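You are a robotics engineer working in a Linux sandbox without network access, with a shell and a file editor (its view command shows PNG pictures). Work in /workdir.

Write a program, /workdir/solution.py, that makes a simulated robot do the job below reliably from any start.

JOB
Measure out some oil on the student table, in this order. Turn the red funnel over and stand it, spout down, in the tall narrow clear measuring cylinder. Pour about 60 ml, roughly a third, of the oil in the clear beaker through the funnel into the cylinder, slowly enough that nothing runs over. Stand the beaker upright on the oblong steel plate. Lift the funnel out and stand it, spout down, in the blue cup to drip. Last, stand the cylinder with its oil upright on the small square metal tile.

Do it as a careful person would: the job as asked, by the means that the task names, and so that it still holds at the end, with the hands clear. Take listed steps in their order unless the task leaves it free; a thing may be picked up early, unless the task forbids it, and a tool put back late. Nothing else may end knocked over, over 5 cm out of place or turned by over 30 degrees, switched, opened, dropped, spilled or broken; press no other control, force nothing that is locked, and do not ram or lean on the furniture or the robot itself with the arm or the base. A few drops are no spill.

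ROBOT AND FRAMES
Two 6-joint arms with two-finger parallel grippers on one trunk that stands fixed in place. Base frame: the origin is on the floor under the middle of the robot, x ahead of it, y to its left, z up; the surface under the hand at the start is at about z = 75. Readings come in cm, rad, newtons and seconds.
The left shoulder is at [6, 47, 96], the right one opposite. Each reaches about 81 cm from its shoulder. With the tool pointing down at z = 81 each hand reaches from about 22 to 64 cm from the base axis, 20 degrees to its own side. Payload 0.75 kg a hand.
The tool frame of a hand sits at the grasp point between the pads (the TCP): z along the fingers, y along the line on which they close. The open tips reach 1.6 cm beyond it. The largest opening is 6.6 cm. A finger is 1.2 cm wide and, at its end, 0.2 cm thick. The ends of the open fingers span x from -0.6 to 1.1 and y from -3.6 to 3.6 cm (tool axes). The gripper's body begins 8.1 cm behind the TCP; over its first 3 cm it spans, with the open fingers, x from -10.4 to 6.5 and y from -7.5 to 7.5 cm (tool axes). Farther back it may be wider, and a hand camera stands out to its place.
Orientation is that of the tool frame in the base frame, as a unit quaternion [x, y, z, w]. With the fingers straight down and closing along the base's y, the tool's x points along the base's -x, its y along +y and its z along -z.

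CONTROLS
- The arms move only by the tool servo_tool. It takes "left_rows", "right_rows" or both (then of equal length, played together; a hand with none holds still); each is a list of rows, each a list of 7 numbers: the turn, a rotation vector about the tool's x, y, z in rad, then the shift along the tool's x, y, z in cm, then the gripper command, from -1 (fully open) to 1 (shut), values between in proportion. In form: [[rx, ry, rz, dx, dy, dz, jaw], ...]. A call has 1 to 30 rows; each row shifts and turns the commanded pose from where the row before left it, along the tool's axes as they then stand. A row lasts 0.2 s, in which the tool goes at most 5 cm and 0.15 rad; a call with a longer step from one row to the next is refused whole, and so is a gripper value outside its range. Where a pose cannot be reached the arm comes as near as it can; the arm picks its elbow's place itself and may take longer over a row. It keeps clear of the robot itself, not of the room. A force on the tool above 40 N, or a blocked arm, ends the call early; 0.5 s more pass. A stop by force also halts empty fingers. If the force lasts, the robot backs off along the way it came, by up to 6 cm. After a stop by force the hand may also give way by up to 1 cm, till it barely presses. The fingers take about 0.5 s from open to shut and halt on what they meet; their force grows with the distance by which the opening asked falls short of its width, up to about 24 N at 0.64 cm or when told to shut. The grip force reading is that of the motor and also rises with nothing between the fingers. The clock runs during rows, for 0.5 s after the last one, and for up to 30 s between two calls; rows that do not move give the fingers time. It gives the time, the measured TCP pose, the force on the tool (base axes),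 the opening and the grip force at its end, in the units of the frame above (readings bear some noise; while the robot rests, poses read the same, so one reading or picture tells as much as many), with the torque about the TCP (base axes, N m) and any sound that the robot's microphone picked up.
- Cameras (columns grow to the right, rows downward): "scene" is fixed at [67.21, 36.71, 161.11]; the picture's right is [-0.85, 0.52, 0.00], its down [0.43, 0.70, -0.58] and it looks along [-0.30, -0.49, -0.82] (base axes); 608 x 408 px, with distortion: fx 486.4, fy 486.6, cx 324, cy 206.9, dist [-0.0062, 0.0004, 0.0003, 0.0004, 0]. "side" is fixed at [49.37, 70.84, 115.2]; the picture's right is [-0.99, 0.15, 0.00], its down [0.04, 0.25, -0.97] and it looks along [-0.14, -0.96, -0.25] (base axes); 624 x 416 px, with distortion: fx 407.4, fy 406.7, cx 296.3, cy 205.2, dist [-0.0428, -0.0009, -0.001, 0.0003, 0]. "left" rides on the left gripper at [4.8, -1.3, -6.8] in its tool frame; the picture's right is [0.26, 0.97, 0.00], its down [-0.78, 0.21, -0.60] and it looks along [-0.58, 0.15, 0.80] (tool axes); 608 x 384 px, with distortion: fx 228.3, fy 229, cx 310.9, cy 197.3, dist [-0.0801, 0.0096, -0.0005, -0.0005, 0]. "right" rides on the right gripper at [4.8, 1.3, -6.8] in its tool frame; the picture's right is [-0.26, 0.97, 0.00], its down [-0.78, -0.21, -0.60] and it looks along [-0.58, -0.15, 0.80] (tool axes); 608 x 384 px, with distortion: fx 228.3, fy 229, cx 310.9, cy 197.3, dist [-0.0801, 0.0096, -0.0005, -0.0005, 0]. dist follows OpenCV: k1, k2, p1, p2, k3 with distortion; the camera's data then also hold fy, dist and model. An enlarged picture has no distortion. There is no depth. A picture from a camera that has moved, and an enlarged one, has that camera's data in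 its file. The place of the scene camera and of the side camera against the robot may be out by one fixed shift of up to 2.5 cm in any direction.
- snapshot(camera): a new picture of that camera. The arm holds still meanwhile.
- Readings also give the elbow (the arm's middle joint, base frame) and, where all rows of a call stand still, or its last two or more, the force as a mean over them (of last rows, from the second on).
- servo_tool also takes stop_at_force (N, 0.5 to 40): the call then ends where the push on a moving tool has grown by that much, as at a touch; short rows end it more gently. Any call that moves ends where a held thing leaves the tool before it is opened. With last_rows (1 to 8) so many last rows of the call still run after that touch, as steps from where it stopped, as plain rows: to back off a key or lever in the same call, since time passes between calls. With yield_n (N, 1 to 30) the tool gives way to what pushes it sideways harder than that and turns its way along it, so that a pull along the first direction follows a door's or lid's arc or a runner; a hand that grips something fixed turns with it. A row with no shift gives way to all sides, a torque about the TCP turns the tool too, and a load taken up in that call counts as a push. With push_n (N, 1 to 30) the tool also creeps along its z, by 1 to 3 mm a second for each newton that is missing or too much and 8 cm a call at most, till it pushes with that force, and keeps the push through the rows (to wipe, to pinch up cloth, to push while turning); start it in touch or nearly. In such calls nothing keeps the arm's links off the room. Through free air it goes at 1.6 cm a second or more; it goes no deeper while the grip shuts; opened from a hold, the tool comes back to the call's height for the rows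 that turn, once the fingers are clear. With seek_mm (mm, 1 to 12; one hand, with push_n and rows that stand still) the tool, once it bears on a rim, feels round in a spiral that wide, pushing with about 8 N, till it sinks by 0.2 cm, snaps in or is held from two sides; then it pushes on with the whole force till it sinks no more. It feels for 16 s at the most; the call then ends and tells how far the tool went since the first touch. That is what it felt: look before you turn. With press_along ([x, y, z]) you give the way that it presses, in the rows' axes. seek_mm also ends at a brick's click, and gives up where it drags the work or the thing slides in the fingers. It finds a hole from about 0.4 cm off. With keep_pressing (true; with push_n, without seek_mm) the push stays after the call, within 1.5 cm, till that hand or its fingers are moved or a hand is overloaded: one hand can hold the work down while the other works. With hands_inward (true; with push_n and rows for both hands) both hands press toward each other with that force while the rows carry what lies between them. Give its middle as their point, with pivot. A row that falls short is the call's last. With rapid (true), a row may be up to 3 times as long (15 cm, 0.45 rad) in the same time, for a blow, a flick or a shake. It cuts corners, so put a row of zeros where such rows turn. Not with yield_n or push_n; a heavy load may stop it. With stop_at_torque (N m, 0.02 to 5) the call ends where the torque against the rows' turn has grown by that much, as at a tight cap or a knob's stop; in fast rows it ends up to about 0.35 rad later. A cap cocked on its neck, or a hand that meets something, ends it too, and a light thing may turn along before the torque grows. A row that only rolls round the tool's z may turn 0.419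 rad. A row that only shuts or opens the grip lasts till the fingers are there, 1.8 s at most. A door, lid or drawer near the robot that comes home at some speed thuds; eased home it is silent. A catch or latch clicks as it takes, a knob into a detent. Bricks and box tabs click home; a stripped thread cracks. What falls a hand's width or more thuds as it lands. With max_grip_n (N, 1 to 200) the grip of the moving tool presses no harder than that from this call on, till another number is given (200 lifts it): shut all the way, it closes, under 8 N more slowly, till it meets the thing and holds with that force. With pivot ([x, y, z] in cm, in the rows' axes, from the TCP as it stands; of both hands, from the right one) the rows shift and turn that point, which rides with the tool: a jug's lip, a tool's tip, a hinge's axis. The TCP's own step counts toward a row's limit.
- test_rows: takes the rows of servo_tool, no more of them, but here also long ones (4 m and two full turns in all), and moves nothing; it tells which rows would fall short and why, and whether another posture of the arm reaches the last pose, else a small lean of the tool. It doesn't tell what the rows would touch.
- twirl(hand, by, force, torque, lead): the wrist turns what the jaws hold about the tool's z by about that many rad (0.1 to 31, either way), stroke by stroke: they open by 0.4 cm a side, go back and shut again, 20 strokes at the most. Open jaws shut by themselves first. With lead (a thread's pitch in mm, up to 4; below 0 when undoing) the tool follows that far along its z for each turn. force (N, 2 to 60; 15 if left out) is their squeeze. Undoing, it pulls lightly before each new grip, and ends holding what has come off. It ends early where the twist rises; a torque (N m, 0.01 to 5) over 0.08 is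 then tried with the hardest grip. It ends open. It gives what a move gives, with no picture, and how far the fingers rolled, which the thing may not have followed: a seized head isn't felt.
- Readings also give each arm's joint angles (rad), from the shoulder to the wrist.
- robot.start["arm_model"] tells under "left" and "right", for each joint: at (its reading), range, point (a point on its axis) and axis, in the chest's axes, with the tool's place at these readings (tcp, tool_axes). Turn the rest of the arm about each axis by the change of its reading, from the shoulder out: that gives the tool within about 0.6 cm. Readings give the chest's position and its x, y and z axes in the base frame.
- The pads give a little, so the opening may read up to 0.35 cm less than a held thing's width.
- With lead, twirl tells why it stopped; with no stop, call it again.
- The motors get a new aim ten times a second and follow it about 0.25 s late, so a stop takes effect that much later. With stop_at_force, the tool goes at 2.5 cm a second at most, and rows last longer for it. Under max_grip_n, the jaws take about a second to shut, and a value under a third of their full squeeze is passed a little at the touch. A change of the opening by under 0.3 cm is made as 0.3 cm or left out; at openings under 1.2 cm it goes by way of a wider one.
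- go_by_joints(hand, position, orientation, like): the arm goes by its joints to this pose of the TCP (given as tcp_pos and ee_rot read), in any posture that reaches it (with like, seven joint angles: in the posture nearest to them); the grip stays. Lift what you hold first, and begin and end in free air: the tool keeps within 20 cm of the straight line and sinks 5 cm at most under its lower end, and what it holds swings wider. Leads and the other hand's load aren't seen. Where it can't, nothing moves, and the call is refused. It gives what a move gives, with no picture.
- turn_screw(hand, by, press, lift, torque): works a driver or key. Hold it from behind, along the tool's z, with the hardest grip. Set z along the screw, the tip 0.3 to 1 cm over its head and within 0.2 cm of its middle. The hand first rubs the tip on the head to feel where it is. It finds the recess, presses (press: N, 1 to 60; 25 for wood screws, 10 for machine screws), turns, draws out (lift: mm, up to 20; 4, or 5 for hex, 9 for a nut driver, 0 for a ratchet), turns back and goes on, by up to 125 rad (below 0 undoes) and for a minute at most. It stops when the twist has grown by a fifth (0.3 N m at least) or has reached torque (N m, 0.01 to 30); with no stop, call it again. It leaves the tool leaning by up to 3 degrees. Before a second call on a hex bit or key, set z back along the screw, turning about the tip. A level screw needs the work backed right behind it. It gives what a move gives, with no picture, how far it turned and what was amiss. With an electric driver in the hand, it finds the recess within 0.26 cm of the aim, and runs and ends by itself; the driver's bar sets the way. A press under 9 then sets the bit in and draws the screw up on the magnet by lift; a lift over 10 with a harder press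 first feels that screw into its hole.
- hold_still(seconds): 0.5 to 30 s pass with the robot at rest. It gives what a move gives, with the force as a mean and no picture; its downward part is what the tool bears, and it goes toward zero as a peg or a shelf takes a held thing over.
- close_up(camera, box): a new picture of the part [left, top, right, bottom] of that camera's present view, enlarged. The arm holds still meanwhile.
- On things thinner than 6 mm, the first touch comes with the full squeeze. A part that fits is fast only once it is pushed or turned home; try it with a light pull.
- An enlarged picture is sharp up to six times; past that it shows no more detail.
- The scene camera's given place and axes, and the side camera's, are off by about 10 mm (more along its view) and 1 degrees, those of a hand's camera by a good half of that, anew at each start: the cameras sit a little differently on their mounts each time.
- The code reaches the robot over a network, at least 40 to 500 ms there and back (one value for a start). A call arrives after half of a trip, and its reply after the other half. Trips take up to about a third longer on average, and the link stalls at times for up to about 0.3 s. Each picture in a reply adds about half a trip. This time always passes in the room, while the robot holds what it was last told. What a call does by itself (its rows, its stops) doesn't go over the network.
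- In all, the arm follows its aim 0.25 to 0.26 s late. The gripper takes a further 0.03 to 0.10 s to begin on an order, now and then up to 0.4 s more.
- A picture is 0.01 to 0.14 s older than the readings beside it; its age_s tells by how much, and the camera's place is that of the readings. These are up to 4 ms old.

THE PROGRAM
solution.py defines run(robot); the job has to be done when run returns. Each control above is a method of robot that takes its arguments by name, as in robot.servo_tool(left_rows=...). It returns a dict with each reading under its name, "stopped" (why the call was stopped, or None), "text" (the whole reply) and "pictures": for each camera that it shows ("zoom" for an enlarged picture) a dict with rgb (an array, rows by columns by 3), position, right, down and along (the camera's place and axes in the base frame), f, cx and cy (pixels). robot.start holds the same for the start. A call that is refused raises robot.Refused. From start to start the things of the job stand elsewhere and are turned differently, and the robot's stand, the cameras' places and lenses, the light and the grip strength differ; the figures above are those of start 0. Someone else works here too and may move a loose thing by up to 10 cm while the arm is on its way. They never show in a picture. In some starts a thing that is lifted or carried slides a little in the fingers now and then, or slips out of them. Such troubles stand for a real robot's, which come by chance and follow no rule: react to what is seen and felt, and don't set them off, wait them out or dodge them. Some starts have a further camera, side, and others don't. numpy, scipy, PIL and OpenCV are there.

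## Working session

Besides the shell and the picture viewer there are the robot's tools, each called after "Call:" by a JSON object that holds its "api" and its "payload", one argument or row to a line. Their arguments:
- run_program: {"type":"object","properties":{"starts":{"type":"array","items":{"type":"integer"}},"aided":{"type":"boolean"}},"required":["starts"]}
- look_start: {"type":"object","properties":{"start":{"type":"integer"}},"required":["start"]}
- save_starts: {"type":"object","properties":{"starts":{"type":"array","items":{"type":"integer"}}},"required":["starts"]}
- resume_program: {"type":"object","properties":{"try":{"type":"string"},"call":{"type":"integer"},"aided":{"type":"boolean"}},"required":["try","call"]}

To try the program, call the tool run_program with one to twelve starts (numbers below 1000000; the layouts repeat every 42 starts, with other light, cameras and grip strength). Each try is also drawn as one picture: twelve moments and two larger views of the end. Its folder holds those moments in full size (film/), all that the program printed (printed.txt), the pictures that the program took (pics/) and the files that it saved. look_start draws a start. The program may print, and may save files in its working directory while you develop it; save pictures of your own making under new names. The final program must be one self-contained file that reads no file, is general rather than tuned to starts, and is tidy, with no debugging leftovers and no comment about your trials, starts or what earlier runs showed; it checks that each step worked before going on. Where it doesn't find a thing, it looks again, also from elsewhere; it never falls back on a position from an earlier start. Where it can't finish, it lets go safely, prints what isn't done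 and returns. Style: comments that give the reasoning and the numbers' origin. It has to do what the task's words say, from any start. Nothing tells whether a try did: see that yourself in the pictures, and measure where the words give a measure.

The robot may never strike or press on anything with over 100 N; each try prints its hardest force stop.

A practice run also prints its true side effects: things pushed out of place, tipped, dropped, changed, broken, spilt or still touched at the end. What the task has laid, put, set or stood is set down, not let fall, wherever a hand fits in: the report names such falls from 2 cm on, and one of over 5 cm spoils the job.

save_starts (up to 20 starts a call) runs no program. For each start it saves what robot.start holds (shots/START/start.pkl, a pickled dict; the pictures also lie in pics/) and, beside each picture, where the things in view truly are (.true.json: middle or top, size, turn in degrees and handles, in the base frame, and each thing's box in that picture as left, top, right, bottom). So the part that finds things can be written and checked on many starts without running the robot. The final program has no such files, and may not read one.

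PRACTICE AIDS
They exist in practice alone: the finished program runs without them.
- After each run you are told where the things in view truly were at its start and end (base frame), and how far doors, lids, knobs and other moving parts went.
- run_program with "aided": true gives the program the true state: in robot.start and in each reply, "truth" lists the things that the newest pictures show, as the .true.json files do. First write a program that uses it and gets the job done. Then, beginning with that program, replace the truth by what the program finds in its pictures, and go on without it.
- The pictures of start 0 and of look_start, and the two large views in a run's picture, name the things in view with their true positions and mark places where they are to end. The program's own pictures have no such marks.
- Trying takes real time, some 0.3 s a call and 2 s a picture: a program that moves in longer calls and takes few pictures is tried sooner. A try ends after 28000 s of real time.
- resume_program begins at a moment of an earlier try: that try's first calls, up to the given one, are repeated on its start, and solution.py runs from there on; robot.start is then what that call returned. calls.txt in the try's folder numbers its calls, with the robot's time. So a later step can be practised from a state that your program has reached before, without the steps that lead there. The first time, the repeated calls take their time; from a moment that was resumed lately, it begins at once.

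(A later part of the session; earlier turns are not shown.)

```bash
cd /workdir; ls runs | tail -20; ls runs/040*; cat dev/rep.py; cat dev/dbg.py; cat dev/m3.py; cat dev/inj2.py; cat dev/res502.py
```

```text
032_start268
033_start0
033_start268
034_start268
034_start418
034_start520
034_start521
034_start522
034_start523
035_start268
036_start268
037_start268
038_start600
038_start601
038_start602
038_start603
038_start604
038_start605
039_start502
040_start502
calls.txt
dump.pkl
film
film.png
log.txt
pics
printed.txt
r000.png
r001.png
r002.png
r003.png
r004.png
r005.png
r006.png
r007.png
r008.png
r009.png
r010.png
r011.png
r012.png
r013.png
r014.png
r015.png
r016.png
r017.png
r018.png
r019.png
r020.png
r021.png
r022.png
r023.png
r024.png
r025.png
r026.png
r027.png
r028.png
r029.png
r030.png
r031.png
r032.png
r033.png
r034.png
r035.png
r036.png
r037.png
r038.png
r039.png
r040.png
r041.png
r042.png
r043.png
r044.png
r045.png
r046.png
r047.png
r048.png
r049.png
r050.png
r051.png
r052.png
r053.png
r054.png
r055.png
r056.png
r057.png
r058.png
r059.png
r060.png
r061.png
r062.png
r063.png
r064.png
r065.png
r066.png
r067.png
r068.png
r069.png
r070.png
r071.png
r072.png
r073.png
r074.png
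r075.png
r076.png
r077.png
r078.png
r079.png
r080.png
r081.png
r082.png
r083.png
r084.png
r085.png
r086.png
r087.png
servo.txt
solution.py
v000.jpg
v001.jpg
v002.jpg
v003.jpg
v004.jpg
v005.jpg
v006.jpg
v007.jpg
v008.jpg
v009.jpg
v010.jpg
v011.jpg
v012.jpg
v013.jpg
v014.jpg
v015.jpg
v016.jpg
v017.jpg
v018.jpg
v019.jpg
v020.jpg
v021.jpg
v022.jpg
v023.jpg
v024.jpg
v025.jpg
v026.jpg
v027.jpg
v028.jpg
v029.jpg
v030.jpg
v031.jpg
v032.jpg
v033.jpg
v034.jpg
v035.jpg
v036.jpg
v037.jpg
v039.jpg
v040.jpg
v041.jpg
v042.jpg
v043.jpg
v044.jpg
v045.jpg
v047.jpg
v048.jpg
v049.jpg
v050.jpg
v051.jpg
v052.jpg
v053.jpg
v054.jpg
v056.jpg
v057.jpg
v058.jpg
v059.jpg
v060.jpg
v061.jpg
v062.jpg
v063.jpg
v064.jpg
v065.jpg
v066.jpg
v067.jpg
v068.jpg
v069.jpg
v070.jpg
v071.jpg
v072.jpg
v073.jpg
v074.jpg
v075.jpg
v076.jpg
v077.jpg
v078.jpg
v079.jpg
v080.jpg
v081.jpg
v082.jpg
v083.jpg
v084.jpg
v085.jpg
v086.jpg
v087.jpg
from lib import *
from sheet import *
import pickle,copy
np.set_printoptions(precision=2,suppress=True,linewidth=200)
def dump(run): return pickle.load(open(f'/workdir/runs/{run}/dump.pkl','rb'))
def world_of(d):
    w=World(d['mounts']); w.__dict__.update(copy.deepcopy(d)); return w
def view_of(run,D,i):
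    d=D[i][1]; rgb=cv2.imread(f'/workdir/runs/{run}/r{i:03d}.png')[...,::-1]
    pic=dict(rgb=rgb,f=d['focal'][0],fy=d['focal'][1],cx=d['centre'][0],cy=d['centre'][1],dist=d['distortion'],right=[1,0,0],down=[0,1,0],along=[0,0,1],position=[0,0,0])
    v=View(d['hand'],pic,d['q'],d['openings'],np.eye(4)); v.creep=d['creep']; return v
def paint(im,f,ok=True):
    if f.seen<12: return
    for p,n,h in zip(f.pixels,f.normals,getattr(f,'hits',[0]*999)):
        a=tuple(np.round(p*16).astype(int).tolist()); b=tuple(np.round((p+2.5*n)*16).astype(int).tolist())
        cv2.line(im,a,b,((0,255,0) if ok else (255,255,0)) if h else (255,0,255),1,cv2.LINE_AA,4)

# ===== development wrapper =====
import pickle,time,traceback,sys
np.set_printoptions(precision=2,suppress=True,linewidth=220)
_log=open('log.txt','w')
def say(*a): print(*a,file=_log,flush=True)
LONG=dict(zip(['funnel','measuring cylinder','fresh oil beaker','steel slide plate','condensate cup','polished metal tile'],['funnel','cylinder','beaker','plate','cup','tile']))
WIDTHS={}
class Spy:
    def __init__(s,r): s.r=r; s.start=r.start; s.Refused=r.Refused; s.n=0; s.t=0; s.truth={}; s.pics=0; s.note(r.start)
    def note(s,rep):
        s.t=rep.get('time',s.t)
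        for t in rep.get('truth',[]):
            if t['name'] in LONG:
                n=LONG[t['name']]; o=s.truth.get(n)
                if o is not None and JOB and n not in JOB[0].world.holder and (np.abs(np.subtract(o['centre'],t['centre'])).max()>0.25 or abs(o['tilt']-t['tilt'])>2): say('   TRUTH',s.n,n,o['centre'],'->',t['centre'],'tilt',t['tilt'],'yaw',o['yaw'],t['yaw'])
                s.truth[n]=t
        if JOB and 'left_gripper_width' in rep:
            for n in GLASSES:
                h=JOB[0].world.holder.get(n)
                if h: WIDTHS.setdefault(n,[]).append((s.n,rep[h+'_gripper_width']))
        if rep.get('stopped'): say('   STOPPED',s.n,rep['stopped'])
        for l in rep.get('text','').split('\n'):
            if 'sound' in l.lower() or 'heard' in l.lower() or 'reach' in l: say('   SOUND',s.n,l[:200])
    def __getattr__(s,k):
        def f(**a):
            rep=getattr(s.r,k)(**a); s.n+=1; s.note(rep); return rep
        return f
JOB=[]
_init=Job.__init__
def init(s,robot): _init(s,robot); JOB.append(s)
Job.__init__=init
def centre_of(w,n):
    T=w.pose(n); h=SLAB[n][2]/2 if n in SLAB else PROFILE[n][-1,0]/2
    p=np.array([0,0,h,1.])
    if n=='funnel':
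        a=np.angle(np.exp(1j*w.tab_places()).sum()); p[:2]=np.cos(a),np.sin(a)
    return (T@p)[:3],np.degrees(np.arccos(min(1,abs(T[2,2]))))
FITS=[]; VIEWS=[]
_fit=World.fit
def fit(s,view,name,*a,**k):
    f=_fit(s,view,name,*a,**k); f.ok=False; FITS.append(f); return f
World.fit=fit
_acc=World.accept
def acc(s,f): f.ok=True; _acc(s,f)
World.accept=acc
_sight=World.sight
def sight(s,views,name):
    k=len(FITS); r=_sight(s,views,name); FITS[k:]=r; return r
World.sight=sight
def paint(im,f):
    if f.seen<12: return
    for p,n,h in zip(f.pixels,f.normals,getattr(f,'hits',[0]*999)):
        a=tuple(np.round(p*16).astype(int).tolist()); b=tuple(np.round((p+2.5*n)*16).astype(int).tolist())
        cv2.line(im,a,b,((0,255,0) if f.ok else (255,255,0)) if h else (255,0,255),1,cv2.LINE_AA,4)
def report(s,tag):
    views=[]
    for f in FITS:
        if not any(f.view is v for v in views): views.append(f.view)
    for v in views:
        im=v.rgb.astype(np.uint8); o=''
        for f in FITS:
            if f.view is v:
                paint(im,f)
                if f.share>0.2: o+=f' {f.name[:3]}{"" if f.ok else "!"}{"*" if np.abs(f.doubt).max()>0.3 else ""} {f.matched}/{f.seen}'+(f'(m{np.sqrt(f.change@np.linalg.solve(f.prior,f.change)):.0f})' if f.ok and f.change@np.linalg.solve(f.prior,f.change)>12 else '')
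        k=v.number; cv2.imwrite(f'v{k:03d}.jpg',im[...,::-1])
        if tag!='survey': say(f'   v{k} {v.hand[0]}',o)
    FITS.clear(); o=''
    for n,t in s.robot.truth.items():
        if n in s.world.anchor and (n in s.world.holder or tag=='survey'):
            c,tl=centre_of(s.world,n); o+=f' {n[:3]} {c-t["centre"]}'+(f' tilt {tl:.0f}/{t["tilt"]} z{t["foot_top_z"][0]}' if n in s.world.holder else '')
    if o: say('   err',o)
import copy
def wrap_(cls,name,after=None,quiet=False):
    f=getattr(cls,name)
    def g(s,*a,**k):
        if not quiet: say(f'[{s.robot.n} t{s.robot.t:.0f}]',name,*[x for x in a if isinstance(x,(str,float,int))])
        r=f(s,*a,**k)
        if after: after(s,r,*a)
        return r
    setattr(cls,name,g)
wrap_(Job,'look',lambda s,r,*a:report(s,''),True); wrap_(Job,'survey',lambda s,r,*a:report(s,'survey'))
wrap_(Job,'look_around',lambda s,r,*a:report(s,'survey'))
for n in ['pick','set_down','pass_funnel','pour','dose','recover','let_go','put_away','stand_clear']: wrap_(Job,n)
_gauge=World.gauge_beaker
def gauge(s,*a):
    k=len(FITS); _gauge(s,*a); del FITS[k:]; say('   gauge %.2f'%s.fill['beaker'])
World.gauge_beaker=gauge
_loc=Job.locate
def loc(s,views,name,*a):
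    k=len(FITS); _loc(s,views,name,*a); FITS[k:]=[f for f in FITS[k:] if f.ok]
    if s.robot.n>14 or name in s.world.lost: say('   locate',name,'LOST' if name in s.world.lost else s.world.place(name))
Job.locate=loc
wrap_(Job,'follow',lambda s,r,h,p,pace,*a:pace>0.5 and say(f'  [{s.robot.n}] go',h[0],s.arms[h].q,'tcp',s.world.tool(h)[:3,3].round(0),'miss %.2f'%s.arms[h].miss()),True)
wrap_(Job,'grip',lambda s,r,h,w,*a:w==0 and say(f'  [{s.robot.n}] shut',h,s.arms[h].opening,'miss %.2f'%s.arms[h].miss()),True)
_lev=oil_level
def oil_level(world,before,view,known):
    s=JOB[0]; r=_lev(world,before,view,known); T=invert(world.camera(view))@world.pose('cylinder'); tilt=np.arccos(s.world.pose('beaker')[2,2].clip(-1,1)); im=view.rgb.astype(np.uint8)
    for p in np.vstack([view.project(apply(T,ring(radius('cylinder',z)-WALL,z,np.arange(24)*np.pi/12)[0])) for z in (FLOOR,r)]): cv2.circle(im,tuple(p.round().astype(int).tolist()),1,(0,255,0),-1)
    cv2.imwrite(f'v{view.number:03d}.jpg',im[...,::-1])
    say(f'   [{s.robot.n} t{s.robot.t:.0f}] v{view.number} tilt {np.degrees(tilt):.1f}/{s.robot.truth.get("beaker",{}).get("tilt")} holds {beaker_holds(tilt):.0f} fill {world.fill["beaker"]:.2f} level {r:.2f} ml {np.interp(r+LEVEL_BIAS,LEVELS,volumes("cylinder")):.1f}')
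    return r
def attempt(s,action):
    try: action(); return True
    except (Trouble,s.robot.Refused) as t:
        report(s,'survey'); say(f'[{s.robot.n}] TROUBLE',t,[f.name for f in traceback.extract_tb(sys.exc_info()[2]) if f.name not in('g','f','attempt','<lambda>')]); print('Trouble:',t); return False
Job.attempt=attempt
DUMP=[]
_view=Job.view
def view(s,hand,picture=None):
    v=_view(s,hand,picture); d={k:x for k,x in v.__dict__.items() if k not in('rgb','brightness','clear','cache')}
    v.number=len(DUMP); cv2.imwrite(f'r{v.number:03d}.png',v.rgb.astype(np.uint8)[...,::-1])
    DUMP.append((s.robot.n,d,copy.deepcopy(s.world.__dict__) if hasattr(s,'world') else None,copy.deepcopy(s.robot.truth)))
    return v
Job.view=view
_run=run
def run(robot):
    t0=time.time(); c0=time.process_time()
    try: _run(Spy(robot))
    except Exception: say(traceback.format_exc()[-900:]); print('EXC',traceback.format_exc()[-200:])
    for n,w in WIDTHS.items(): say('WIDTHS',n,' '.join(f'{k}:{x}' for i,(k,x) in enumerate(w) if i==0 or x!=w[i-1][1]))
    pickle.dump(DUMP,open('dump.pkl','wb'))
    import resource; say('real',round(time.time()-t0),'cpu',round(time.process_time()-c0),'MB',resource.getrusage(0).ru_maxrss//1024)
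_cl=open('servo.txt','w'); SERVO=[]
_send=Arm.send
def send(a,commands,jaw):
    c0=a.command.copy(); q0=a.q
    try: _send(a,commands,jaw)
    finally:
        SERVO.append((a.robot.n,a.hand,c0,q0,np.array(commands),a.q,a.goal.copy(),a.trim.copy()))
        print(a.robot.n,a.hand[0],len(commands),commands[-1],np.round(a.q-commands[-1],2),'miss %.2f'%a.miss(),'trim %.3f'%np.abs(a.trim).max(),file=_cl,flush=True)
        if a.miss()>2: say('   MISS',a.robot.n,a.hand,'%.1f'%a.miss()); pickle.dump(SERVO,open('servo.pkl','wb'))
Arm.send=send
import mock,sys
from mock import *
_p=M.pick
def pick(s,n,g,o):
    _p(s,n,g,o)
    if n=='beaker' and not hasattr(s,'slid'):
        s.slid=1; w=s.world; h=w.holder[n]; r=np.random.default_rng(int(w.place(n)[0]*100))
        s.glide(h,raised(s.tool(h),3)); sw=r.uniform(-0.6,0.6)
        w.anchor[n]=turn(Y,sw)@w.in_hand(n)@shift(z=-r.uniform(3,5.5)); LOG.append(f'SLID{sw:.1f}')
M.pick=pick
for k in map(int,sys.argv[1:]): go(k)
# ===== slip injection (development only) =====
IR=[None]; DONE=set(); BUSY=[False]; TRAIL=[]; PLAN={}
def irng(s):
    if IR[0] is None: IR[0]=np.random.default_rng(int(s.robot.start['pictures']['left']['rgb'].sum()))
    return IR[0]
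_af=Arm.follow
_ci=Job.close_in
def close_in(s,hand,name,grips,grip):
    _ci(s,hand,name,grips,grip); TRAIL[:]=[s.arms[hand].goal.copy()]; r=irng(s)
    key=name
    if name in GLASSES and key not in DONE and key not in PLAN:
        early=r.random()<PEARLY
        PLAN[key]=(r.uniform(3.5,4.4),0.0,True) if early else (r.uniform(3.5 if name=="beaker" else 2,5.6 if name=='beaker' else 4.0),r.uniform(-0.38,0.38),False)
Job.close_in=close_in
def slip(s,hand,name,d,sw,early):
    BUSY[0]=True; a=s.arms[hand]; w=s.world; here=a.goal.copy()
    say('   INJECT slip',name,round(d,1),round(sw,2),early); print('inject slip',name,round(d,1),round(sw,2),early)
    def line(T,pace): s.sync(); _af(a,s.planner(hand).line(T)-w.offsets(hand),pace)
    _af(a,np.array(TRAIL[::-1][:-1]),0.5); _af(a,TRAIL[0][None],0.1)
    a.grip(FULL_OPENING,4); s.sync(); new=raised(s.tool(hand),d)@turn(Y,sw)
    line(new,0.15); a.grip(0.0,5)
    if not early: line(raised(new,5),0.2)
    _af(a,here[None],0.3); say('   injected, opening',a.opening)
    BUSY[0]=False
def follow(a,path,pace=1.0,check=None):
    if not check: return _af(a,path,pace,check)
    s=JOB[0]; name=next(n for n in GLASSES if s.world.holder.get(n)==a.hand)
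    def chk():
        TRAIL.append(a.goal.copy())
        if name in PLAN and name not in DONE:
            d,sw,early=PLAN[name]; up=forward(a.hand,a.goal)[2,3]-forward(a.hand,TRAIL[0])[2,3]
            if (early and up>4.3) or (pace>0.5 and up>d+1.5):
                DONE.add(name); slip(s,a.hand,name,d,sw,early)
        check()
    _af(a,path,pace,chk)
    if pace>0.5 and name in PLAN and name not in DONE and len(TRAIL)>2:
        d,sw,early=PLAN[name]; PLAN[name]=(min(d,2.8),sw,early)
Arm.follow=follow
PEARLY=0.3

import base64,zlib
BLOB='eJyMvHk4Vv/WB2wuUsk8ljlRokyFtZGMJREhmeeZjIVQyJDIPGUIyTxm/m5TJSFzAxGFFBKFpHo7z2P/rnPe63nP9fqjVVf7/t6bvay1PsO6gygSyfpI/ucrIEEomsrZ1cvF80rCv/5O4WRt45kQzezi5ezmJ2pq6ephLers5eRpb+7hYe6XEE1r6mFt6epyxdPDy9IzIT4hmvJ/rkyI3uFi9b+XxCdokoQmnCK1SAhP0EkQ0iTVpNCkCEuw2xFNaeXp52b9rxeR2cgkRNz63/8njyaVS9DS0tL48/frf/7QJPFMsIg4FdTSlP+2TLEfc9HvXox89RHn3JSQK/KcxiVOPF3N2cegwKwfN3hudQnrdI7Yu0bajV05Z1TNf6MDe2cr/iF63yrOeWnicrecLn4k8ujVOeb3uH36Gbn6snmMhH7gGKMWRyvJf/1axhL+3kY0pYe9rZ1ngh2VHfW/vi+7Xf/5XTH8vc8wcCLx8u3HBz7epTn6/CO+e8hU3//qNK6cTc5XRsagcI3lmxH9whLG+bRQZsmgG69tLPtc/rgD//jrkdN37hXMyIJ35OEXDWzG4rv4C+73+NuJ646GD+axCiUG9TKn/3/36RVNae9iZe37r4doRx5N5eBq/69HGvZ/3DjV33/QRZPZ/9sjsGP8vx6AGPEWpNuRbDuSb0eK7Ui5Hf91I3/fnPKKk7ml4//nex/6ezLV9it2bMed25F6O9Jsx13/eTKFjaur5/95MPn/HsxKu/2C3dtxz//r1v4n1f/rre3dfgXddty3Hem3I8N2ZPz3k1nteP7bmUzb1zJvR5btyLod2bYj+3+eeeS/ncmxfS3nduTajvu344HtyP2fZ0r+t58ez/a1vNuR7z9fK//f7od/+1qB7Si4HQ9uR6HteOjfzoymsvFycbF2+i/HCm9fLrIdD2/HI9tRdDse/fdjd1r6Of3r18HjvxxMZLf4djy2HY9vR4ntKPkf92thbe74X4+V2r5cejvKbMcT2/HkdpT992PJLb3c/suZctvXym9H2I7YdlTYjor/fialm5O5p/V/OVVp++pT21F5O57ejirbUfXfT6XwtHf6b4eqbV+svh01tqPmdjyzHc/+26Fe0aS+/8eRWqH/Kq9Kbn+rzuPJpO9+FDF4zHq2o2bnNUxMrPD8lUh73CI3/PtFlwzs5JXfTlvd3ngKxVD+hGwJRr3zMWV1xip07H3Hk8zCgolzlj8uchHAzR/bFxlKyOMaDmcbH82fx0wuPvhzxFYBF2Gw3RGbNogZPXpn3rU8jlkr7AuKon6Blf1YC/PqRtjHLsON8t0vMcdgR42cmjE8vZnk7ldBZ5ytlITpNa0rhgJE1fvEw/CzlO0C8hvWuPe1SS3T5SsYyS/u+KMn4nFHXk+v/BkfzJn9O92xfb44k73P9CmIwYv2BOZK1ZBgXg9I2Gv20eARXd/jbN/ux6a7LTvqxVnw+1+bgn8w7cae9ERl5gzsx7/fHSvOCGjFfwUyVIaTv8Rbp6/FTD4rwlvJGoyv1/RjC05fF5paR3HLFMcFO657OP1h3aONL29hbfVxEym6bpjlwzQ6PUN/7PPHJpVD1/Pw9oip7ldRfXh0pv83xcPTuK+MSGlcWDouWcLM98wxDKO1H9b2LHmAKB7wri+2d+L12pd1Fiy6sHE9+aCvvEF4U22cELeYPPatrDPswn1xrOL5huDrAEvs/PPi5MyUVqx5cK9JcHwGdngoop26Kg0vzJVzQcq6uA73We7UhSD86sPJSLaLClibvzfpzslVTKsyNLK+tB+7K/bsMTVVBmY8MfB8z7WzeKvbjejBnWb42PibM3nVErjVlLbPOfvHuF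pF7qvK97lYeJu7E86Vii/bUYYXWGpggj5Gy2G39fDCI+p3R36E40r7rS9cV27BvJ99mc9hKsJjg0c4YqV18JiGUzzvSC9gI0j6Lr3mbjwj+EvVvnvW/9v5SbX/r6TU1Pqfrq/Ejf7WHvmh0DdcWyD3QPVBuOttmOTnLyvLKofBDxoiDHEVKE5r6FX+ah0SlZsP/C00DHnvxnCeoJsoV9ugSXMjEtjrBQJFy2+BA9e9y6Uzd6E+Rmbkj2Yami5otXSZCkVjB7aKrAa0MIY/X4oijmliP0XphG700WDsvz5HcdbOI55sH7ofmdNQtPdV2fd7L9EKbGrHplaA+pWJu2ccGmCGX10WuvLgjxiNUE3RCtqdJHeJemcdape8q0ttUwPZpVxjl5PiINlW1Zm23AMt7Fg5PhcTA7YXNEuG4Y98wGfVWHMBLcTlU7vmVUmJjl3oe8tAZQxZmi83uiv14SVPooOdtTvElbQV3Tt3Hrdz< truncated 30591 characters >vBO8OfCjwVMAfAK47eNvgIINPC24oeI7g7IF/Bi4VeEHguICvAe4B+ujoCaO/iV4d+k7ooaAfgNw28rTIOSJ/hlwQ8hrYo2O/ib0T9gGY02J+hrkGzps4B+D9DM9N3M9wnX2eFiwc8iCZOXRiUrGohAszefS7aLLqAC1O4Q370P+UBhet879TOUhNxz8xPVb1lo6aTL3ko6rLXPd2WT1unDS7dY7VZoFZK1gxo7iRke0BRMD0a/lJK25msl9u8Y0VXKzk248HWwySmL58C+fUNlNm4xOneD7zCUyP5nJ+Gc4yemnv/C/1NTcoD9dUHg9ym4ZsXzNt7+VzDM+3hb3Nq3zYe2o/udabCTH7W2/Ktlx0JZ7h661qbFvp42vZwq6pg+RVyWC6p1Ui4zn85o38iy3MnLKGcaLyY1SKZ8T/xDRzMkVtd7VciSnZ/bOiI1BiiMDzCv8mvIjw1cEjBr8TvDvwocBTAX8AuO7gbYODDD4tuKHgOYKzB/4ZuFTgBYHjAr4GuAfoo6MnjP4menXoO6GHgn4ActvI0yLniPwZckHIa2CPjv0m9k7YB2BOi/kZ5ho4b+IcgPczPDdxP8N1FlTk+ER+IIUxUlhQ6xj7hVLFnQuKjXpJ5LifheONH5JpCuFBPkElZEf2C0EpZz72rlDHKtsdE5jzE2ruX1eUZUWT0wSPCZTTO0NZMe49lZSfp4MxmaHKfvsR6Pfjpg+jVK3S1Nt4nul5PdVJqkmKVc48v2dAoJ60vMjK6K4oJ5FjeprCa+9QulluX7GKP6POmyz+7Gcy47s3Z2F5IQ/T4XHV3eRAOOHZX8AU8+XSxfN9Fk9OW8AcUZp0y+eRLDvzlcW+7s9nmOvbeGZn7/pAHlKZBxHCYWSVzrDDvZQAWl8QMJFfWomBTxieV/g34UWErw4eMfid4N2BDwWeCvgDwHUHbxscZPBpwQ0FzxGcPfDPwKUCLwgcF/A1wD1AHx09YfQ30atD3wk9FPQDkNtGnhY5R+TPkAtCXgN7dOw3sXfCPgBzWszPMNfAeRPnALyf4bmJ+xmus5kRi2Yoqi1k5iwtWPTT7ixZIdQ3dmzAnzg9t53XfziHhLt//KptMECnyWptzPzUSryiO1+8Fv1Ey0oWZ1k/Tyezuq3NPddcJw+nXN1ZbFJG5wg+sjSS5GMehabZPfAYpRM/RLEcnyYxSye6FaQylrTv2kHuGx3nqOnw0+F3XsGkqV5c2dZAhMl4U75XTmiYCrms4OD3HiRc0rwF6l8jiWmICRdf/Tl61SWsQsr1CnmpdlfWi3uMfGdKayZu7qIf7x2xJdLNZGinmeDpyfsoZ35fh0SvNz3U3H5ldGnMX281fMLwvMK/CS8ifHXwiMHvBO8OfCjwVMAfAK47eNvgIINPC24oeI7g7IF/Bi4VeEHguICvAe4B+ujoCaO/iV4d+k7ooaAfgNw28rTIOSJ/hlwQ8hrYo2O/ib0T9gGY0/6dn/2Za+C8iXMA3s/w3MT9DNdZ8odMn+27yojg1QdFH/U2ktbya+qOPy8QL7mfR1XCcqje2I287gMJ5GKA0oVH168RRqu5YT7PMvL2eMcC3uSt5I5qyprX+v6kf25hRBR/G52+wuWs6poysvZ6k9XSmiZaNnupZU15ADn06fFKl+traJ+Ixb4bNy1J6bpSzhbuPCrJJJlP6W+iDyc3T1efmkV0Vxedc3J0IO9/fBNa0+5Atr6XnbKm5zSdyWfdpTyaRcPCZL/M/9ROjh89tkBnSzRR4tJztx1dSVYuuGXoXilDHqSeXpbAxP/1o8NbDZ8wPK/wb8KLCF8dPGLwO8G7Ax8KPBXwB4DrDt42OMjg04IbCp4jOHvgn4FLBV4QOC7ga4B7gD46esLob6J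Xh74TeijoByC3jTwtco7InyEXhLwG9ujYb2LvhH0A5rSYn2GugfMmzgF4P8NzE/czXGd33JOsBHTKyXE/vxaZujiqX/LY7abY7/P5TpH4YvXzJOLQnPoZHqUkxuHde+81hA6lf3l741cwfZ825JizXpgseSwZ/SbvJRWZlffuqtoF+jN+9kXtYyyd3SSbb797F7liMOF292N/cmNDofqsMkGyZKr0l7DXXbTqu7aq26xaEhFqI9l15CY9prUkVvysPrm19MH+4SMHSVzLhxNlVd5k/SmVB8tNn9LrlTNmGlhQ0l+ia6JcdYksDjTtPugwl0gXWFtHzlYlOS08ZzZtOEQqMp8Xbfd2ovCjw1sNnzA8r/BvwosIXx08YvA7wbsDHwo8FfAHgOsO3jY4yODTghsKniM4e+CfgUsFXhA4LuBrgHuAPjp6wuhvoleHvhN6KOgHILeNPC1yjsifIReEvAb26NhvYu+EfQDmtJifYa6B8ybOAXg/w3MT9zNcZ6tWv6voTPNlpl8zEalPfU11s2ZOus11hvx+157k31dKtrptvDaYdZY23U/UGD2aR49NvlB6+aQn+c6rymQLs3S5M88ip4rrZK5tr6a6ZSmxCbgw/sl1f2o++Qg76mtPZ5otfJg67wCt6vdltWwHKWN98uM1xyr6PPMsmXQlgbRqfXxtFWZNVb0c921/70JyRHcUN3xKJkO7wgPV7Fto/LlH6d3Nb+icfRGbr3GdJu1WG8W1qrfQV2ammpbBquSn8B7t4tZkMn10wTbD9d10icJBjdmrhv/60eGthk8Ynlf4N+FFhK8OHjH4neDdgQ8Fngr4A8B1B28bHGTwacENBc8RnD3wz8ClAi8IHBfwNcA9QB8dPWH0N9GrQ98JPRT0A5DbRp4WOUfkz5ALQl4De3TsN7F3wj4Ac1rMzzDXwHkT5wC8n+G5ifsZrjMFqU+id3P8mL6LW97Pm27G7ieK9h+vrmUHlEszHtZJsnWbu89qh5qwsxrfLVLePURkeZc+0PJewEzkml5VPFuNPdfdtSAs+C2t7+a9bHpqHx3qnOF6ddEF2lwqqpk8K4f6On7MlkxbzuTa3W17HqnOHm7nT1s+6QYt9AkpTpbUI3J2JrpfzIopq++2rkywgy7hWjckJ6TD6OhGcXlVCLM+j3f18HheI13SyyaRR7pUrmNOVleWPQ1/MhDg/a2bRmZtdrJY1USM50X3yyW+pjdLvQo3mtUS+NHhrYZPGJ5X+DfhRYSvDh4x+J3g3YEPBZ4K+APAdQdvGxxk8GnBDQXPEZw98M/ApQIvCBwX8DXAPUAfHT1h9DfRq0PfCT0U9AOQ20aeFjlH5M+QC0JeA3t07Dexd8I+AHNazM8w18B5E+cAvJ/huYn7Ga6zpwd+rXELd2aMP96PnLJtGvu+elaERoQW861AZIrsklnMKb4SoVnNnGzk0c43Ew5Jss80Fef6zRJhxG1FVXSsH5MUHdvXqtsySPEWKY2qpEQSltx0TuJxNLERf/QpWEecfZ6ZaMhRLMFc+3jh8dCOJkKfrNvksjeUjPLnN8X2RZJjqS4hA0ceUBvr50u7n0ixwZNTbu6Pk2CGvuy9J+ZRS2Qt9xQ7JvmQd2fW3BfP20+1zWVr0ooLicpeF/uFJIjobbjXt3PDXeK7RZ8nu/El3bPu3txXtx/+9aPDWw2fMDyv8G/CiwhfHTxi8DvBuwMfCjwV8AeA6w7eNjjI4NOCGwqeIzh74J+BSwVeEDgu4GuAe4A+OnrC6G+iV4e+E3oo6Acgt408LXKOyJ8hF4S8Bvbo2G9i74R9AOa0mJ9hroHzJs4BeD/DcxP3M1xnvz6tO7K39ijTlH0qaeFMXnb2fHPP1Z4i7Ef/XU6rQ37SKvOCT9UqM5n+peFXXlerMxxPO8Jy7n8lof4ykt9SSsiv57GX52mWktrtOWpNzSeo6Qi/T5X/KkbqzGh/+cYVzMirUv3lwcLMcNH+Ce33bhONixvCx7v4UzmO5ee+5L2gL+d6iN86+o2aNiWMLF5lyizZmLuo0eUbMf4wud5oXgoxTHUet2jQi87a8p7zOtNDA+wkDyu/SSNWRes2t0dn0a2b+hMtf5+7nLbS4FvNbqTV732l6jSjv350eKvhE4bnFf5NeBHhq4NHDH4neHfgQ4GnAv4AcN3B2wYHGXxacEPBcwRnD/wzcKnACwLHBXwNcA/QR0dPGP1N9OrQd0IPBf0A5LaRp0XOEfkz5IKQ18AeHftN7J2wD8CcFvMzzDVw3sQ5AO9neG7ifobrrKVD74vLTDEmzerYhch8bmb2GhuvrQ4/qeObnpcfFrNEdeI4h87KcnpLYmNJhfdFMjhjm/K7ZncySXZh+az81dRo4f1fl0r1iVXyS9+HtItcKnl4O2jJQzL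f7nBIh+YlKl26/eSMah3CffKp0JjhenovcqPGz6Fg+mjykSvVPk3kclfc2lv7On/fJ+te5qccJku2PNptYrmGaPqn2gWVCdBwTvmDauT3++JGT7egSSmEQ/dbjrVDHpXuSDgltzaDPHQTrygryaQO/VKfNRVYGjH5zlYN8UwKPzq81fAJw/MK/ya8iPDVwSMGvxO8O/ChwFMBfwC47uBtg4MMPi24oeA5grMH/hm4VOAFgeMCvga4B+ijoyeM/iZ6deg7oYeCfgBy28jTIueI/BlyQchrYI+O/Sb2TtgHYE6L+RnmGjhv4hyA9zM8N3E/w3WWpCvxSz5ElbltWrFX/FkFaTps698hcYeMF3nR7rR3gK7aVO31bmMu9VowYfgVlx2ZKHxTMN/2ABUubi7nWG5HONITD7vHfCV+d/3CdDW/0QAj761yh2ppq93j9/deb6Pc4vU6cgnL6UMFww0abdep8EvvezW7OZnAX8EKvGLviP0qmetSqwOpXq5OwrIRhjysnj88e501mel7wDItIIe6T/K4LLZghCxJufEt3jyPWCi65/KuL6Jf28Zbqx4xo+pflA2OjM8i8lGj3uVPXtLDhwfyg+wP/PWjw1sNnzA8r/BvwosIXx08YvA7wbsDHwo8FfAHgOsO3jY4yODTghsKniM4e+CfgUsFXhA4LuBrgHuAPjp6wuhvoleHvhN6KOgHILeNPC1yjsifIReEvAb26NhvYu+EfQDmtJifYa6B8ybOAXg/w3MT9zNcZ4frasO7ew4zliWe92xt9NiEFwstlwkuYY/v+7qrwdGUDmcvWBZm60RfDMfeiHXY//tvxM75Mj57SbxdRYFRNTezZIbMBtdWPXbaKQ7m2nOW7DAu2HmgbD8ZnX+h66znIRLXNpJVUDZCbVzFlDbpcbBqn+bX5zyVZt7zxz7qOhZDZPKPf6yJXU7iZQv1OPYtIZdk0pZ7GY/Q9dtKHjUE6rIycbrBmzb2kqQYtzkfF3Oz6xpjP5/x/0HshSdIb/w5QOxGK30vOHKxfBLi3nU9tbTfZWmIr3jFXz86vNXwCcPzCv8mvIjw1cEjBr8TvDvwocBTAX8AuO7gbYODDD4tuKHgOYKzB/4ZuFTgBYHjAr4GuAfoo6MnjP4menXoO6GHgn4ActvI0yLniPwZckHIa2CPjv0m9k7YB2BOi/kZ5ho4b+IcgPczPDdxP8N1tpTtOvorIIO51jDFy7ngKNNcfoO8tBZkmvv7XdzS+qhShuGM5eOHKI91n6uYzS2qY7RT5L7mWUZ96rvn0655M1JX9t8wXjmVcX106ozuqzKaOkO9Wup5J10kOnFsXa0eY+1sxOnfm8gIHbdfp7dnO/tgUquNx5Ao+8oreQKXaxI93DDdZ7ZLBG0yl5PnC9djAtX3rtgVoMZ69dT9epf7+3qq0TdJWSvEVGe+fNkT+4iEnxDu7bjHxYreU3j9qamBPHxyaGNB5Q2q5Ve7OHlaJpEIcOY5/Pv8Cj86vNXwCcPzCv8mvIjw1cEjBr8TvDvwocBTAX8AuO7gbYODDD4tuKHgOYKzB/4ZuFTgBYHjAr4GuAfoo6MnjP4menXoO6GHgn4ActvI0yLniPwZckHIa2CPjv0m9k7YB2BOi/kZ5ho4b+IcgPczPDdxP8N1tqovN4y7MIVRKT19ZE66LBu0oZfqfhghH8zHTspaJpPu8aq3/arqSEfdlrJVC/0Y4SMHzrz7kMLwqLrGRGQKM8+i3stOck2glUZdG9r23CGtNmd1m/nVGbI5QyhqNsMo0KNbpFLPMMFmJ+u1HN6SPmnp5F12abQ+ri3a7eQZIlm1Q0zwySJGc+eWg8ckWOK5+MB8DpEW2pry8PEb+RoqaVjmUDErmoxyDh18djGWnFm47eRAVzlZ98Fzx7dp9oTDY6XvZqd4Wn1geqVl2HEafKmSU1/1FIEfHd5q+ITheYV/E15E+OrgEYPfCd4d+FDgqYA/AFx38LbBQQafFtxQ8BzB2QP/DFwq8ILAcQFfA9wD9NHRE0Z/E7069J3QQ0E/ALlt5GmRc0T+DLmgv3mNP3t07Dexd8I+AHNazM8w18B5E+cAvJ/huYn7Ga4zv7NiLgPFy5n1559HmI28pHG2sY9NQ0rpyyXauUJHrtCsJEubgW1TGR9Dv8TpC4XZOeteG7WaczC8vVcCF+bk0nrps4djXxRQc5WG2cMX6sk9nyei/RpTmaM7v4bPX6rIrnxnfV3uZhXduTTa/uWnbOq1Ie7jd7t4WvHF88Wv7hZiqljezm28nm4QFEtX048notYTw+dyCtDTe+ST+WOP0e9vd0296WhLLyneNj5bsIJO9ZCfcTtcm6pwc0l1ftei+a+z+jclziR2Jy8WHFlsRQWLDt29+96Rwo8ObzV8wvC8wr8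JLyJ8dfCIwe8E7w58KPBUwB8Arjt42+Agg08Lbih4juDsgX8GLhV4QeC4gK8B7gH66OgJo7+JXh36TuihoB+A3DbytMg5In+GXBDyGtijY7+JvRP2AZjTYn6GuQbOmzgH4P0Mz03cz3Cdff8Y7yr7tp54tIq1b9P0oC/sPKfG6V2iF9sW2dw89pqUvuQz2qLZQ67H3bn3xY0lCgKF3aYd3kRzLZ05f4UHHX7tP2HH851UjhWre21USsOPvTKxT+gh3YxEgZTMBeLxY71LzFEnciy5bZXqj9GSGn7PEwFRgXR/VVTH12l+xG26w+wdnPZkuohxjIa3JzHt9xooWOVPFO8WKd/r3EcMhBotNknHkLvykuTKCxlyfb2vxcnLC8nFkOVKagtWk/KJVrI2TjsJ/2fToxlcu4iVixL3ev0NBH50eKvhE4bnFf5NeBHhq4NHDH4neHfgQ4GnAv4AcN3B2wYHGXxacEPBcwRnD/wzcKnACwLHBXwNcA/QR0dPGP1N9OrQd0IPBf0A5LaRp0XOEfkz5IKQ18AeHftN7J2wD8CcFvMzzDVw3sQ5AO9neG7ifobrjKW/+G91tpELjmnf1x0+ToZlvuZ1Pe6kOYO79JvL88jPNINQEVJEVz3Wk7c9q0Fuv+s6KjzBn9Rv6Agac3UiGaKbDT4EN9Djv0ybj3XcJhIX/Ose7C0ikyPuXzVwnUqMfxSqaPMqELHe3l0l+vuJq5/xJj5FB3Im4ZLHaemDxL6zILyVx4oWrHBTMStxoo4bXkirJ2vTJa93Tn7st4UsWnttbKPYEmIpmy1moqBNT5wy8JAbUKL+ItPVtyo50uO52o48KpvpjqIA8XWFG6hWaH2JqvApCj86vNXwCcPzCv8mvIjw1cEjBr8TvDvwocBTAX8AuO7gbYODDD4tuKHgOYKzB/4ZuFTgBYHjAr4GuAfoo//tCf/pb6JXh74TeijoByC3jTwtco7InyEXhLwG9ujYb2LvhH0A5rSYn2GugfMmzgF4P8NzE/czXGdGElzb/WM3MQm00ZfLnyXRK0+YvBbLJ+YvHs2xOx1LEp9WJT5cb04aDbLnvLmiT08M6xeo622lTcY2ZIZcHBUcCTGPay4nVzvmkuUxx2l+5OiglMpKEvilXdsiYx7RKxBQcQvYTy97vGzQTRojMbEqQhmOFaT5RlPY1KghGuB2qnO61CBp3Ppha4PlRxInVmjUJiHE+j68MevKnlo62134x23HLKqXdN47TKOFTkts3vp0UjG9eWnxlXPS1bTVRNk1pPA6jVQ053NIPMs08bQ39E0LYuBHh7caPmF4XuHfhBcRvjp4xOB3gncHPhR4KuAPANcdvG1wkMGnBTcUPEdw9sA/A5cKvCBwXMDXAPcAfXT0hNHfRK8OfSf0UNAPQG4beVrkHJE/Qy7ob17jzx4d+03snbAPwJwW8zPMNXDexDkA72d4buJ+huvs2/YnXHKbLjJX+Uzq+/bpMPZns1cUqWixrotnV0pO7SMZwTZ7q2bwsbUhI8sqrk5lrxTLBEqcPceUj5W7LWRDGM00sS9sazr5sP+k+lfmAjn/be96C9ND9Lm2Woyb5kz2oWPGwjZfwkoKhn5WP83HVrzIdYloEGf6WmddFf2UQAy/VJ8ZeyDILgrIbfv+mIuZO0eipGVeGd27LSHD48YV4lU7Il664jlJ4MlMtDzaS+Yksutuqd6jG725rM07X5BrX4OKLg2eZvfqZY2edTzErJycOe7trHV//ejwVsMnDM8r/JvwIsJXB48Y/E7w7sCHAk8F/AHguoO3DQ4y+LTghoLnCM4e+GfgUoEXBI4L+BrgHqCPjp4w+pvo1aHvhB4K+gHIbSNPi5wj8mfIBSGvgT069pvYO2EfgDkt5meYa+C8iXMA3s/w3MT9DNfZFu5v54+cz2BGa7XMs8ePUUlp1R7Z4s/kpmpCsPXgMxplsNi5Zp0+w54oNh4NO8oeajhaMNAczxSe5/8Zk/yO1JBTPSKXr5PqByLzeJacoT5LnpOP+npM2vnTnpLJN2lkfpVVQH40mb342Ra9rru0eNWRM9X3L1FPjf1HfvRnE94s08cxLYVUz0xaz9bajepLbag9t30bnfi6lF0rbUvFzU13v7p4mq4dXr5cR+8CfbxjT1fmFh/aqC4051w7NxtVaKs10WSAzFt/ZNRWYyr7RO/Hh+T2JgI/+l9v9R+fMDyv8G/CiwhfHTxi8DvBuwMfCjwV8AeA6w7eNjjI4NOCGwqeIzh74J+BSwVeEDgu4GuAe4A+OnrC6G+iV4e+E3oo6Acgt408LXKOyJ8hF4S8Bvbo2G9i74R9AOa0mJ9hroHzJs4BeD/DcxP3M1xn3dz64u47GMY7NFT5a85t+u1gtnyN+SX65YFheV/laVrya8u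0sCwRxkuo/k2TuhDDozg2ZOpcTrY7Mzaz+OLJ/vlNjRbjQ2jh5McifbUlJGDHcb9mOy+y31DSoXSyOznqOWKu8mo9mbBGteY2daTTRMYJxLkY0IEH4gtVi8zI6MTz+ne3zqcuxqeljm75ULJxZsqUDQ2i9Mqv4iu8Tgtoo+X4eOcb+tSlb9OMZhluSmoy7T67PyATr0gvMl9eQqSq85o9HtcRriNnKuNi4kmw3/tzw9k7//rR4a2GTxieV/g34UWErw4eMfid4N2BDwWeCvgDwHUHbxscZPBpwQ0FzxGcPfDPwKUCLwgcF/A1wD1AHx09YfQ30atD3wk9FPQDkNtGnhY5R+TPkAtCXgN7dOw3sXfCPgBzWszPMNfAeRPnALyf4bmJ+xmus4KgF5MULJpJsFzts59C/nQ0q7z+W3kGWS1/zml/cQrl9/g+7qFBLXmY+Ix/SDSKRMdvuhZ0biVp6RIOUTUQpYu6PjaYh3vRPR/kD0SGHiDD3q8bn4naEsfyMpUATj9SbPYtrev1diLI7XGtp1+T9H+X6uzZGUT2ZcxWPLJpDdFS5Ztun6hEqzn3vh15sogoVU4ls54upt0a9kf6mixJgn0Ac7zBmPY/22Y+5vSSFCaFjF28FkN961Z/P7C9kfSMf7PA4NYekiMS/S2pOIXI68gEbjuTS+FHh7caPmF4XuHfhBcRvjp4xOB3gncHPhR4KuAPANcdvG1wkMGnBTcUPEdw9sA/A5cKvCBwXMDXAPcAfXT0hNHfRK8OfSf0UNAPQG4beVrkHJE/Qy4IeQ3s0bHfxN4J+wDMaTE/w1wD502cA/B+hucm7me4zhRN7ubN0mwkAcoPBqf8SKV+Acypu4OttFVuQbf6mRekV7Qjx2bKVSJ4bqzdQF+PjhjX7ho4uIQsVS7zttUKomqNYmkF8V+ogUM4Z/vKq7Qx1DlcXDKfNL2P8dDKSCdnDd6edzNPpLx+Vq+e72RoS96OmUPJ1rStQjZULn4nydgoG9KZFUDGDY4c9u1LJ77tcw9K1ZqQfU/4TojqHyOdViOLXzisZu+Ep/r21BmyNpZ3NROUhsm2u8V8XbfG6ERp5Vfid1t+n5c5UiMMu+jzrTOWfRpKIvCjw1sNnzA8r/BvwosIXx08YvA7wbsDHwo8FfAHgOsO3jY4yODTghsKniM4e+CfgUsFXhA4LuBrgHuAPjp6wuhvoleHvhN6KOgHILeNPC1yjsifIReEvAb26NhvYu+EfQDmtJifYa6B8ybOAXg/w3MT9zNcZzorbI+oiMsyrTpRfG6c30n0MS7rhU4qrGNuQEF/2126TzN52+dNW2hStoTrSx496mPoMnWF9igZ09iuHPBqMrublS2vntBDbCQe1auuGs+uCWh7vf3gENn6ij/aVICLsZ7d/uWU9UT2+C/n4ILpZZTxNlzzfEcC2fnzkWDamlbKPSNmT/CbUipoZOmzTr2BGp2XCQs1raORL21i5rScZrTGeUzsv23CvnQ/dC84Yh1r/9V/zjSRWezhQ7cTBjLnsKfmhy8Jq1nMeFwujy95V0C2XRpQjbbp/OtHh7caPmF4XuHfhBcRvjp4xOB3gncHPhR4KuAPANcdvG1wkMGnBTcUPEdw9sA/A5cKvCBwXMDXAPcAfXT0hNHfRK8OfSf0UNAPQG4beVrkHJE/Qy4IeQ3s0bHfxN4J+wDMaTE/w1wD502cA/B+hufm3/vZn+vMS/M8785vSYx6gsMzT+7VzIrAVqntS4TYuBGFe69EL9FzDdmSvREZNC/BeEHl+V56ll2xsyBDipHNLTxaF87Bzow5zaoVTGYiDFQZkQ0V1P6s+uNVS79RPemEDd+c3lOv3EG+juQ8araGs47sLKIPb1w2kt0XTxfKui24fO0xbdyTGyr8rZqUKLxf0y6ZQtOVvfN0T/kzzfN6JYdLzzOOfJO6Qq9NZ0uXeHTXHdBhlBIbh5Ol2okvnx+Hev089tQOk2dqvK9ocFWRheVlPpZsWxKgu6v5rx8d3mr4hOF5hX8TXkT46uARg98J3h34UOCpgD8AXHfwtsFBBp8W3FDwHMHZA/8MXCrwgsBxAV8D3AP00dETRn8TvTr0ndBDQT8AuW3kaZFzRP4MuSDkNbBHx34TeyfsAzCnxfwMcw2cN3EOwPsZnpu4n+E6u5gQ/dBzRioza/TEwJZ5PKyMuvHVgOu1RCbWiJ/zxxk6+8rxM8IXlFnFpynxUZ/2EdWAHTz28deJxnuhc1dzw2mW5ybZ2NMxRCJgZHFfUzbR1cgSOGeWR8xOV9ypuuFEihf0vNTPdiB5v+RmBTqHkB0LWk74TzhGrVNDZkbpWJLwpGOp3s/8KNe06oUh8tzMTNeom7P2PyAqiQe/3PSZwbhsrU18rfyGbKxpKp9Z8JSofLh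864XBIaJb96D/690s4vxlnIz+6jx6KeDorZOPHMjn9PdTpb2CCPzo8FbDJwzPK/yb8CLCVwePGPxO8O7AhwJPBfwB4LqDtw0OMvi04IaC5wjOHvhn4FKBFwSOC/ga4B6gj46eMPqb6NWh74QeCvoByG0jT4ucI/JnyAUhr4E9Ovab2DthH4A5LeZnmGvgvIlzAN7P8NzE/QzXWenuNy6vCpUYZfbDncHEaJLAe21Y3vo0ebr+++pPq8qp8qyuzvVcFmRu5up6ZV4VKmi3IE//zA7y/Ivdr3fuVrT35pSoLYp2dO10zS8jVquJxwqRzcI3JGlWcmZ9tJkUvdfKSWcKS9HOZU7TE9MFqeD1X9evinPSRbsq9/Z+/1WiNpZobWV8keier98UdtWfepwr1kg2OElU1BR5rntHkMlzPN/Pn+dBeeza00V27qGVtrMSzwkaUbczhmWfpC2o4ZMLBrvfiBPNWXcMlqmvJaNnsvNvCOn+9aPDWw2f8F/P6x//JryI8NXBIwa/E7w78KHAUwF/ALju4G2Dgww+Lbih4DmCswf+GbhU4AWB4wK+BrgH6KOjJ4z+Jnp16Duhh4J+AHLbyNMi54j8GXJByGtgj479JvZO2AdgTov5GeYaOG/iHID3Mzw3cT/DdfbOUaVsuLWCNGsWyxYbzKdxfMnfZosfIHfvhik+zlWlrmNyV58eMSC5iqWWlfm6pEh8aaS5qwTdFXHI0HncOqoW63GIZ5ousTs6e39m0tUS+2j/632yQkR8a+PV5/MXUnuVdoeF9QvozIEdssraomR8L3eOhL0cVdiu2C4SFk3NP2gfePguhm5rM9u15MRJ8v7yGfFr/X603j3o5qHkVbS6tkDwXpsn5RpZVnxr65cSvbNzN5Tk6JGV4vcjAxsW06uS+n2Hj+vTlHUpVwSWziX57OjK42nmf/3o8FbDJwzPK/yb8CLCVwePGPxO8O7AhwJPBfwB4LqDtw0OMvi04IaC5wjOHvhn4FKBFwSOC/ga4B6gj46eMPqb6NWh74QeCvoByG0jT4ucI/JnyAUhr4E9Ovab2DthH4A5LeZnmGvgvIlzAN7P8NzE/QzX2bIR3fQXBZVEZgevV69sAtGxCk4IsPtCI/mW9d3ZfYb2HUrSeJebRe7fVaILlN2IX4ujZ82MS5TLud+n15eSqpjIYHMda9qac0Vh4PQBMv7+4TAfmxByhs9ih/i80+TAYd+hjYdjaIzkDAWZjYfJ+CLfn6/cV7M5J8sUqa8B67MncMXxjmckf96Kr0syn1P10H1WQs/biATvh5TQ4Va6/8vSNX1T0kjXJ9upb2SziNGECfcYruMkLS1eZWnZF6Ip+tOyLO0isdYwmO47L53y3HI+lJN37q8fHd5q+ITheYV/E15E+OrgEYPfCd4d+FDgqYA/AFx38LbBQQafFtxQ8BzB2QP/DFwq8ILAcQFfA9wD9NHRE0Z/E7069J3QQ0E/ALlt5GmRc0T+DLkg5DWwR8d+E3sn7AMwp8X8DHMNnDdxDsD7GZ6buJ/hOkv79f5Q3h0pJs4rzj6c0zPuSJy8K7crn+t4I46gONcJIXHmcfJGnEZ8v/+HSOgKlVW3Pv9o8m5jzn/MvGek0cC0m0Sc3i38g2mQevbNd8cAc0j0qkGnTz5jL2itlV81wP7ry7qK/eevd8Ktdyz701PmX5+9n7YzA//6sqFfmFHfHXe8TvYxlXOu73GN+fT7eKgj0HJh+N9fb184n91uB1f3Pf/+Zu3+9y/OY8QT/O8v77dzw7Jz2+4Ws/dcRuIkH39kxtmILpLLSF3m/LMi/UycoS5+/s/nMRx/fpzj0FcvMZmru6t0rZpL4K47e0Z9RpwiUpf9z18dYPO8hSokV1jrcvzXHwP//lN13f/fvkN85j//WUtPo/mupat1//kV8d++7ONcLFOpUPqf/s2c//pQav5/9x0e+W/fYaVSvZ/rhX5me0aCV6R3I/v3Hw6u476xbZ3un59n7v35PPxy00uFk7mDi/7Dd/Dnd/J/+x0G/rfv8LBzekP3yEfGuFnvcanFxX/8Werq/vl5Fp/3v/yyn9T/m+/Q9f/P/8v//pFi+I9/wz8/b+7/m+/Q/b99hyeb7hdcKOhkpy3t+pk9zDJvut5+z7F+y6Z4VN9sMubQdbjlv1+Ho4Z5Ipo039fgI8MpFPRRYa4Pw3EuZ8Lj67dZ7u+XT6+5/4YRWinEbXi/ku2dePIhUehidcXT248lf/0//87/8R3+/ovt6u7m6PSvv9i/v1vuveE8bu57veKi4sJ5nLe7uf3777u7K084314HOze7PXEn41wFw7mcNeNCj//P3xG3q+i6devW/Pr949//YcTx+8uu4P/wriczjXO6blzw789ydTXAv3Zf+HgvO3vb/e5eTnv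j/vc/HZV/36T0/Djx+Vql/+ePGn8+Lv7HR/y65n/4uPQf//ufX2fRn49Kfz6q/Pk4X/d//Sjz5+fl//FR7h8fZf7xUeo/fJT///i8f34dfH18n/P/8XHmPz7+8/vCP4ffN/48VP981Cj99+Wh9D8AseT2AQ=='
_init2=Job.__init__
def init2(s,robot):
    robot.start['pictures']={h:robot.snapshot(camera=h)['pictures'][h] for h in HANDS}
    _init2(s,robot)
Job.__init__=init2
def survey(s):
    w=s.world; w.__dict__.update(pickle.loads(zlib.decompress(base64.b64decode(BLOB))))
    s.first_places=[w.place(n) for n in THINGS]
    a=s.arms['left']; a.jaw=1.0; s.grips['left']=BY_FOOT; s.felt['left']=a.opening
    for a in s.arms.values(): a.command=a.q+SAG*weight_load(a.hand,a.q)+np.array([0,-0.02,0,0,0,0])*(a.hand=='left')
    s.arms['right'].jump(s.arms['right'].q)
    s.sync(); off=(centre_of(w,'plate')[0]-s.robot.truth['plate']['centre'])*[1,1,0]
    w.put('funnel',s.seat('cylinder'),0.5*LOOSE); w.tab_votes[:]=0
    w.put('beaker',at(np.array(s.robot.truth['beaker']['centre'])+off-4.5*UP),0.3*LOOSE); w.hand_over('beaker','left')
    s.look(*HANDS); s.arms['left'].jump(s.arms['left'].q-np.array([0,0.02,0,0,0,0])); s.sync(); s.look(*HANDS)
Job.survey=survey
```

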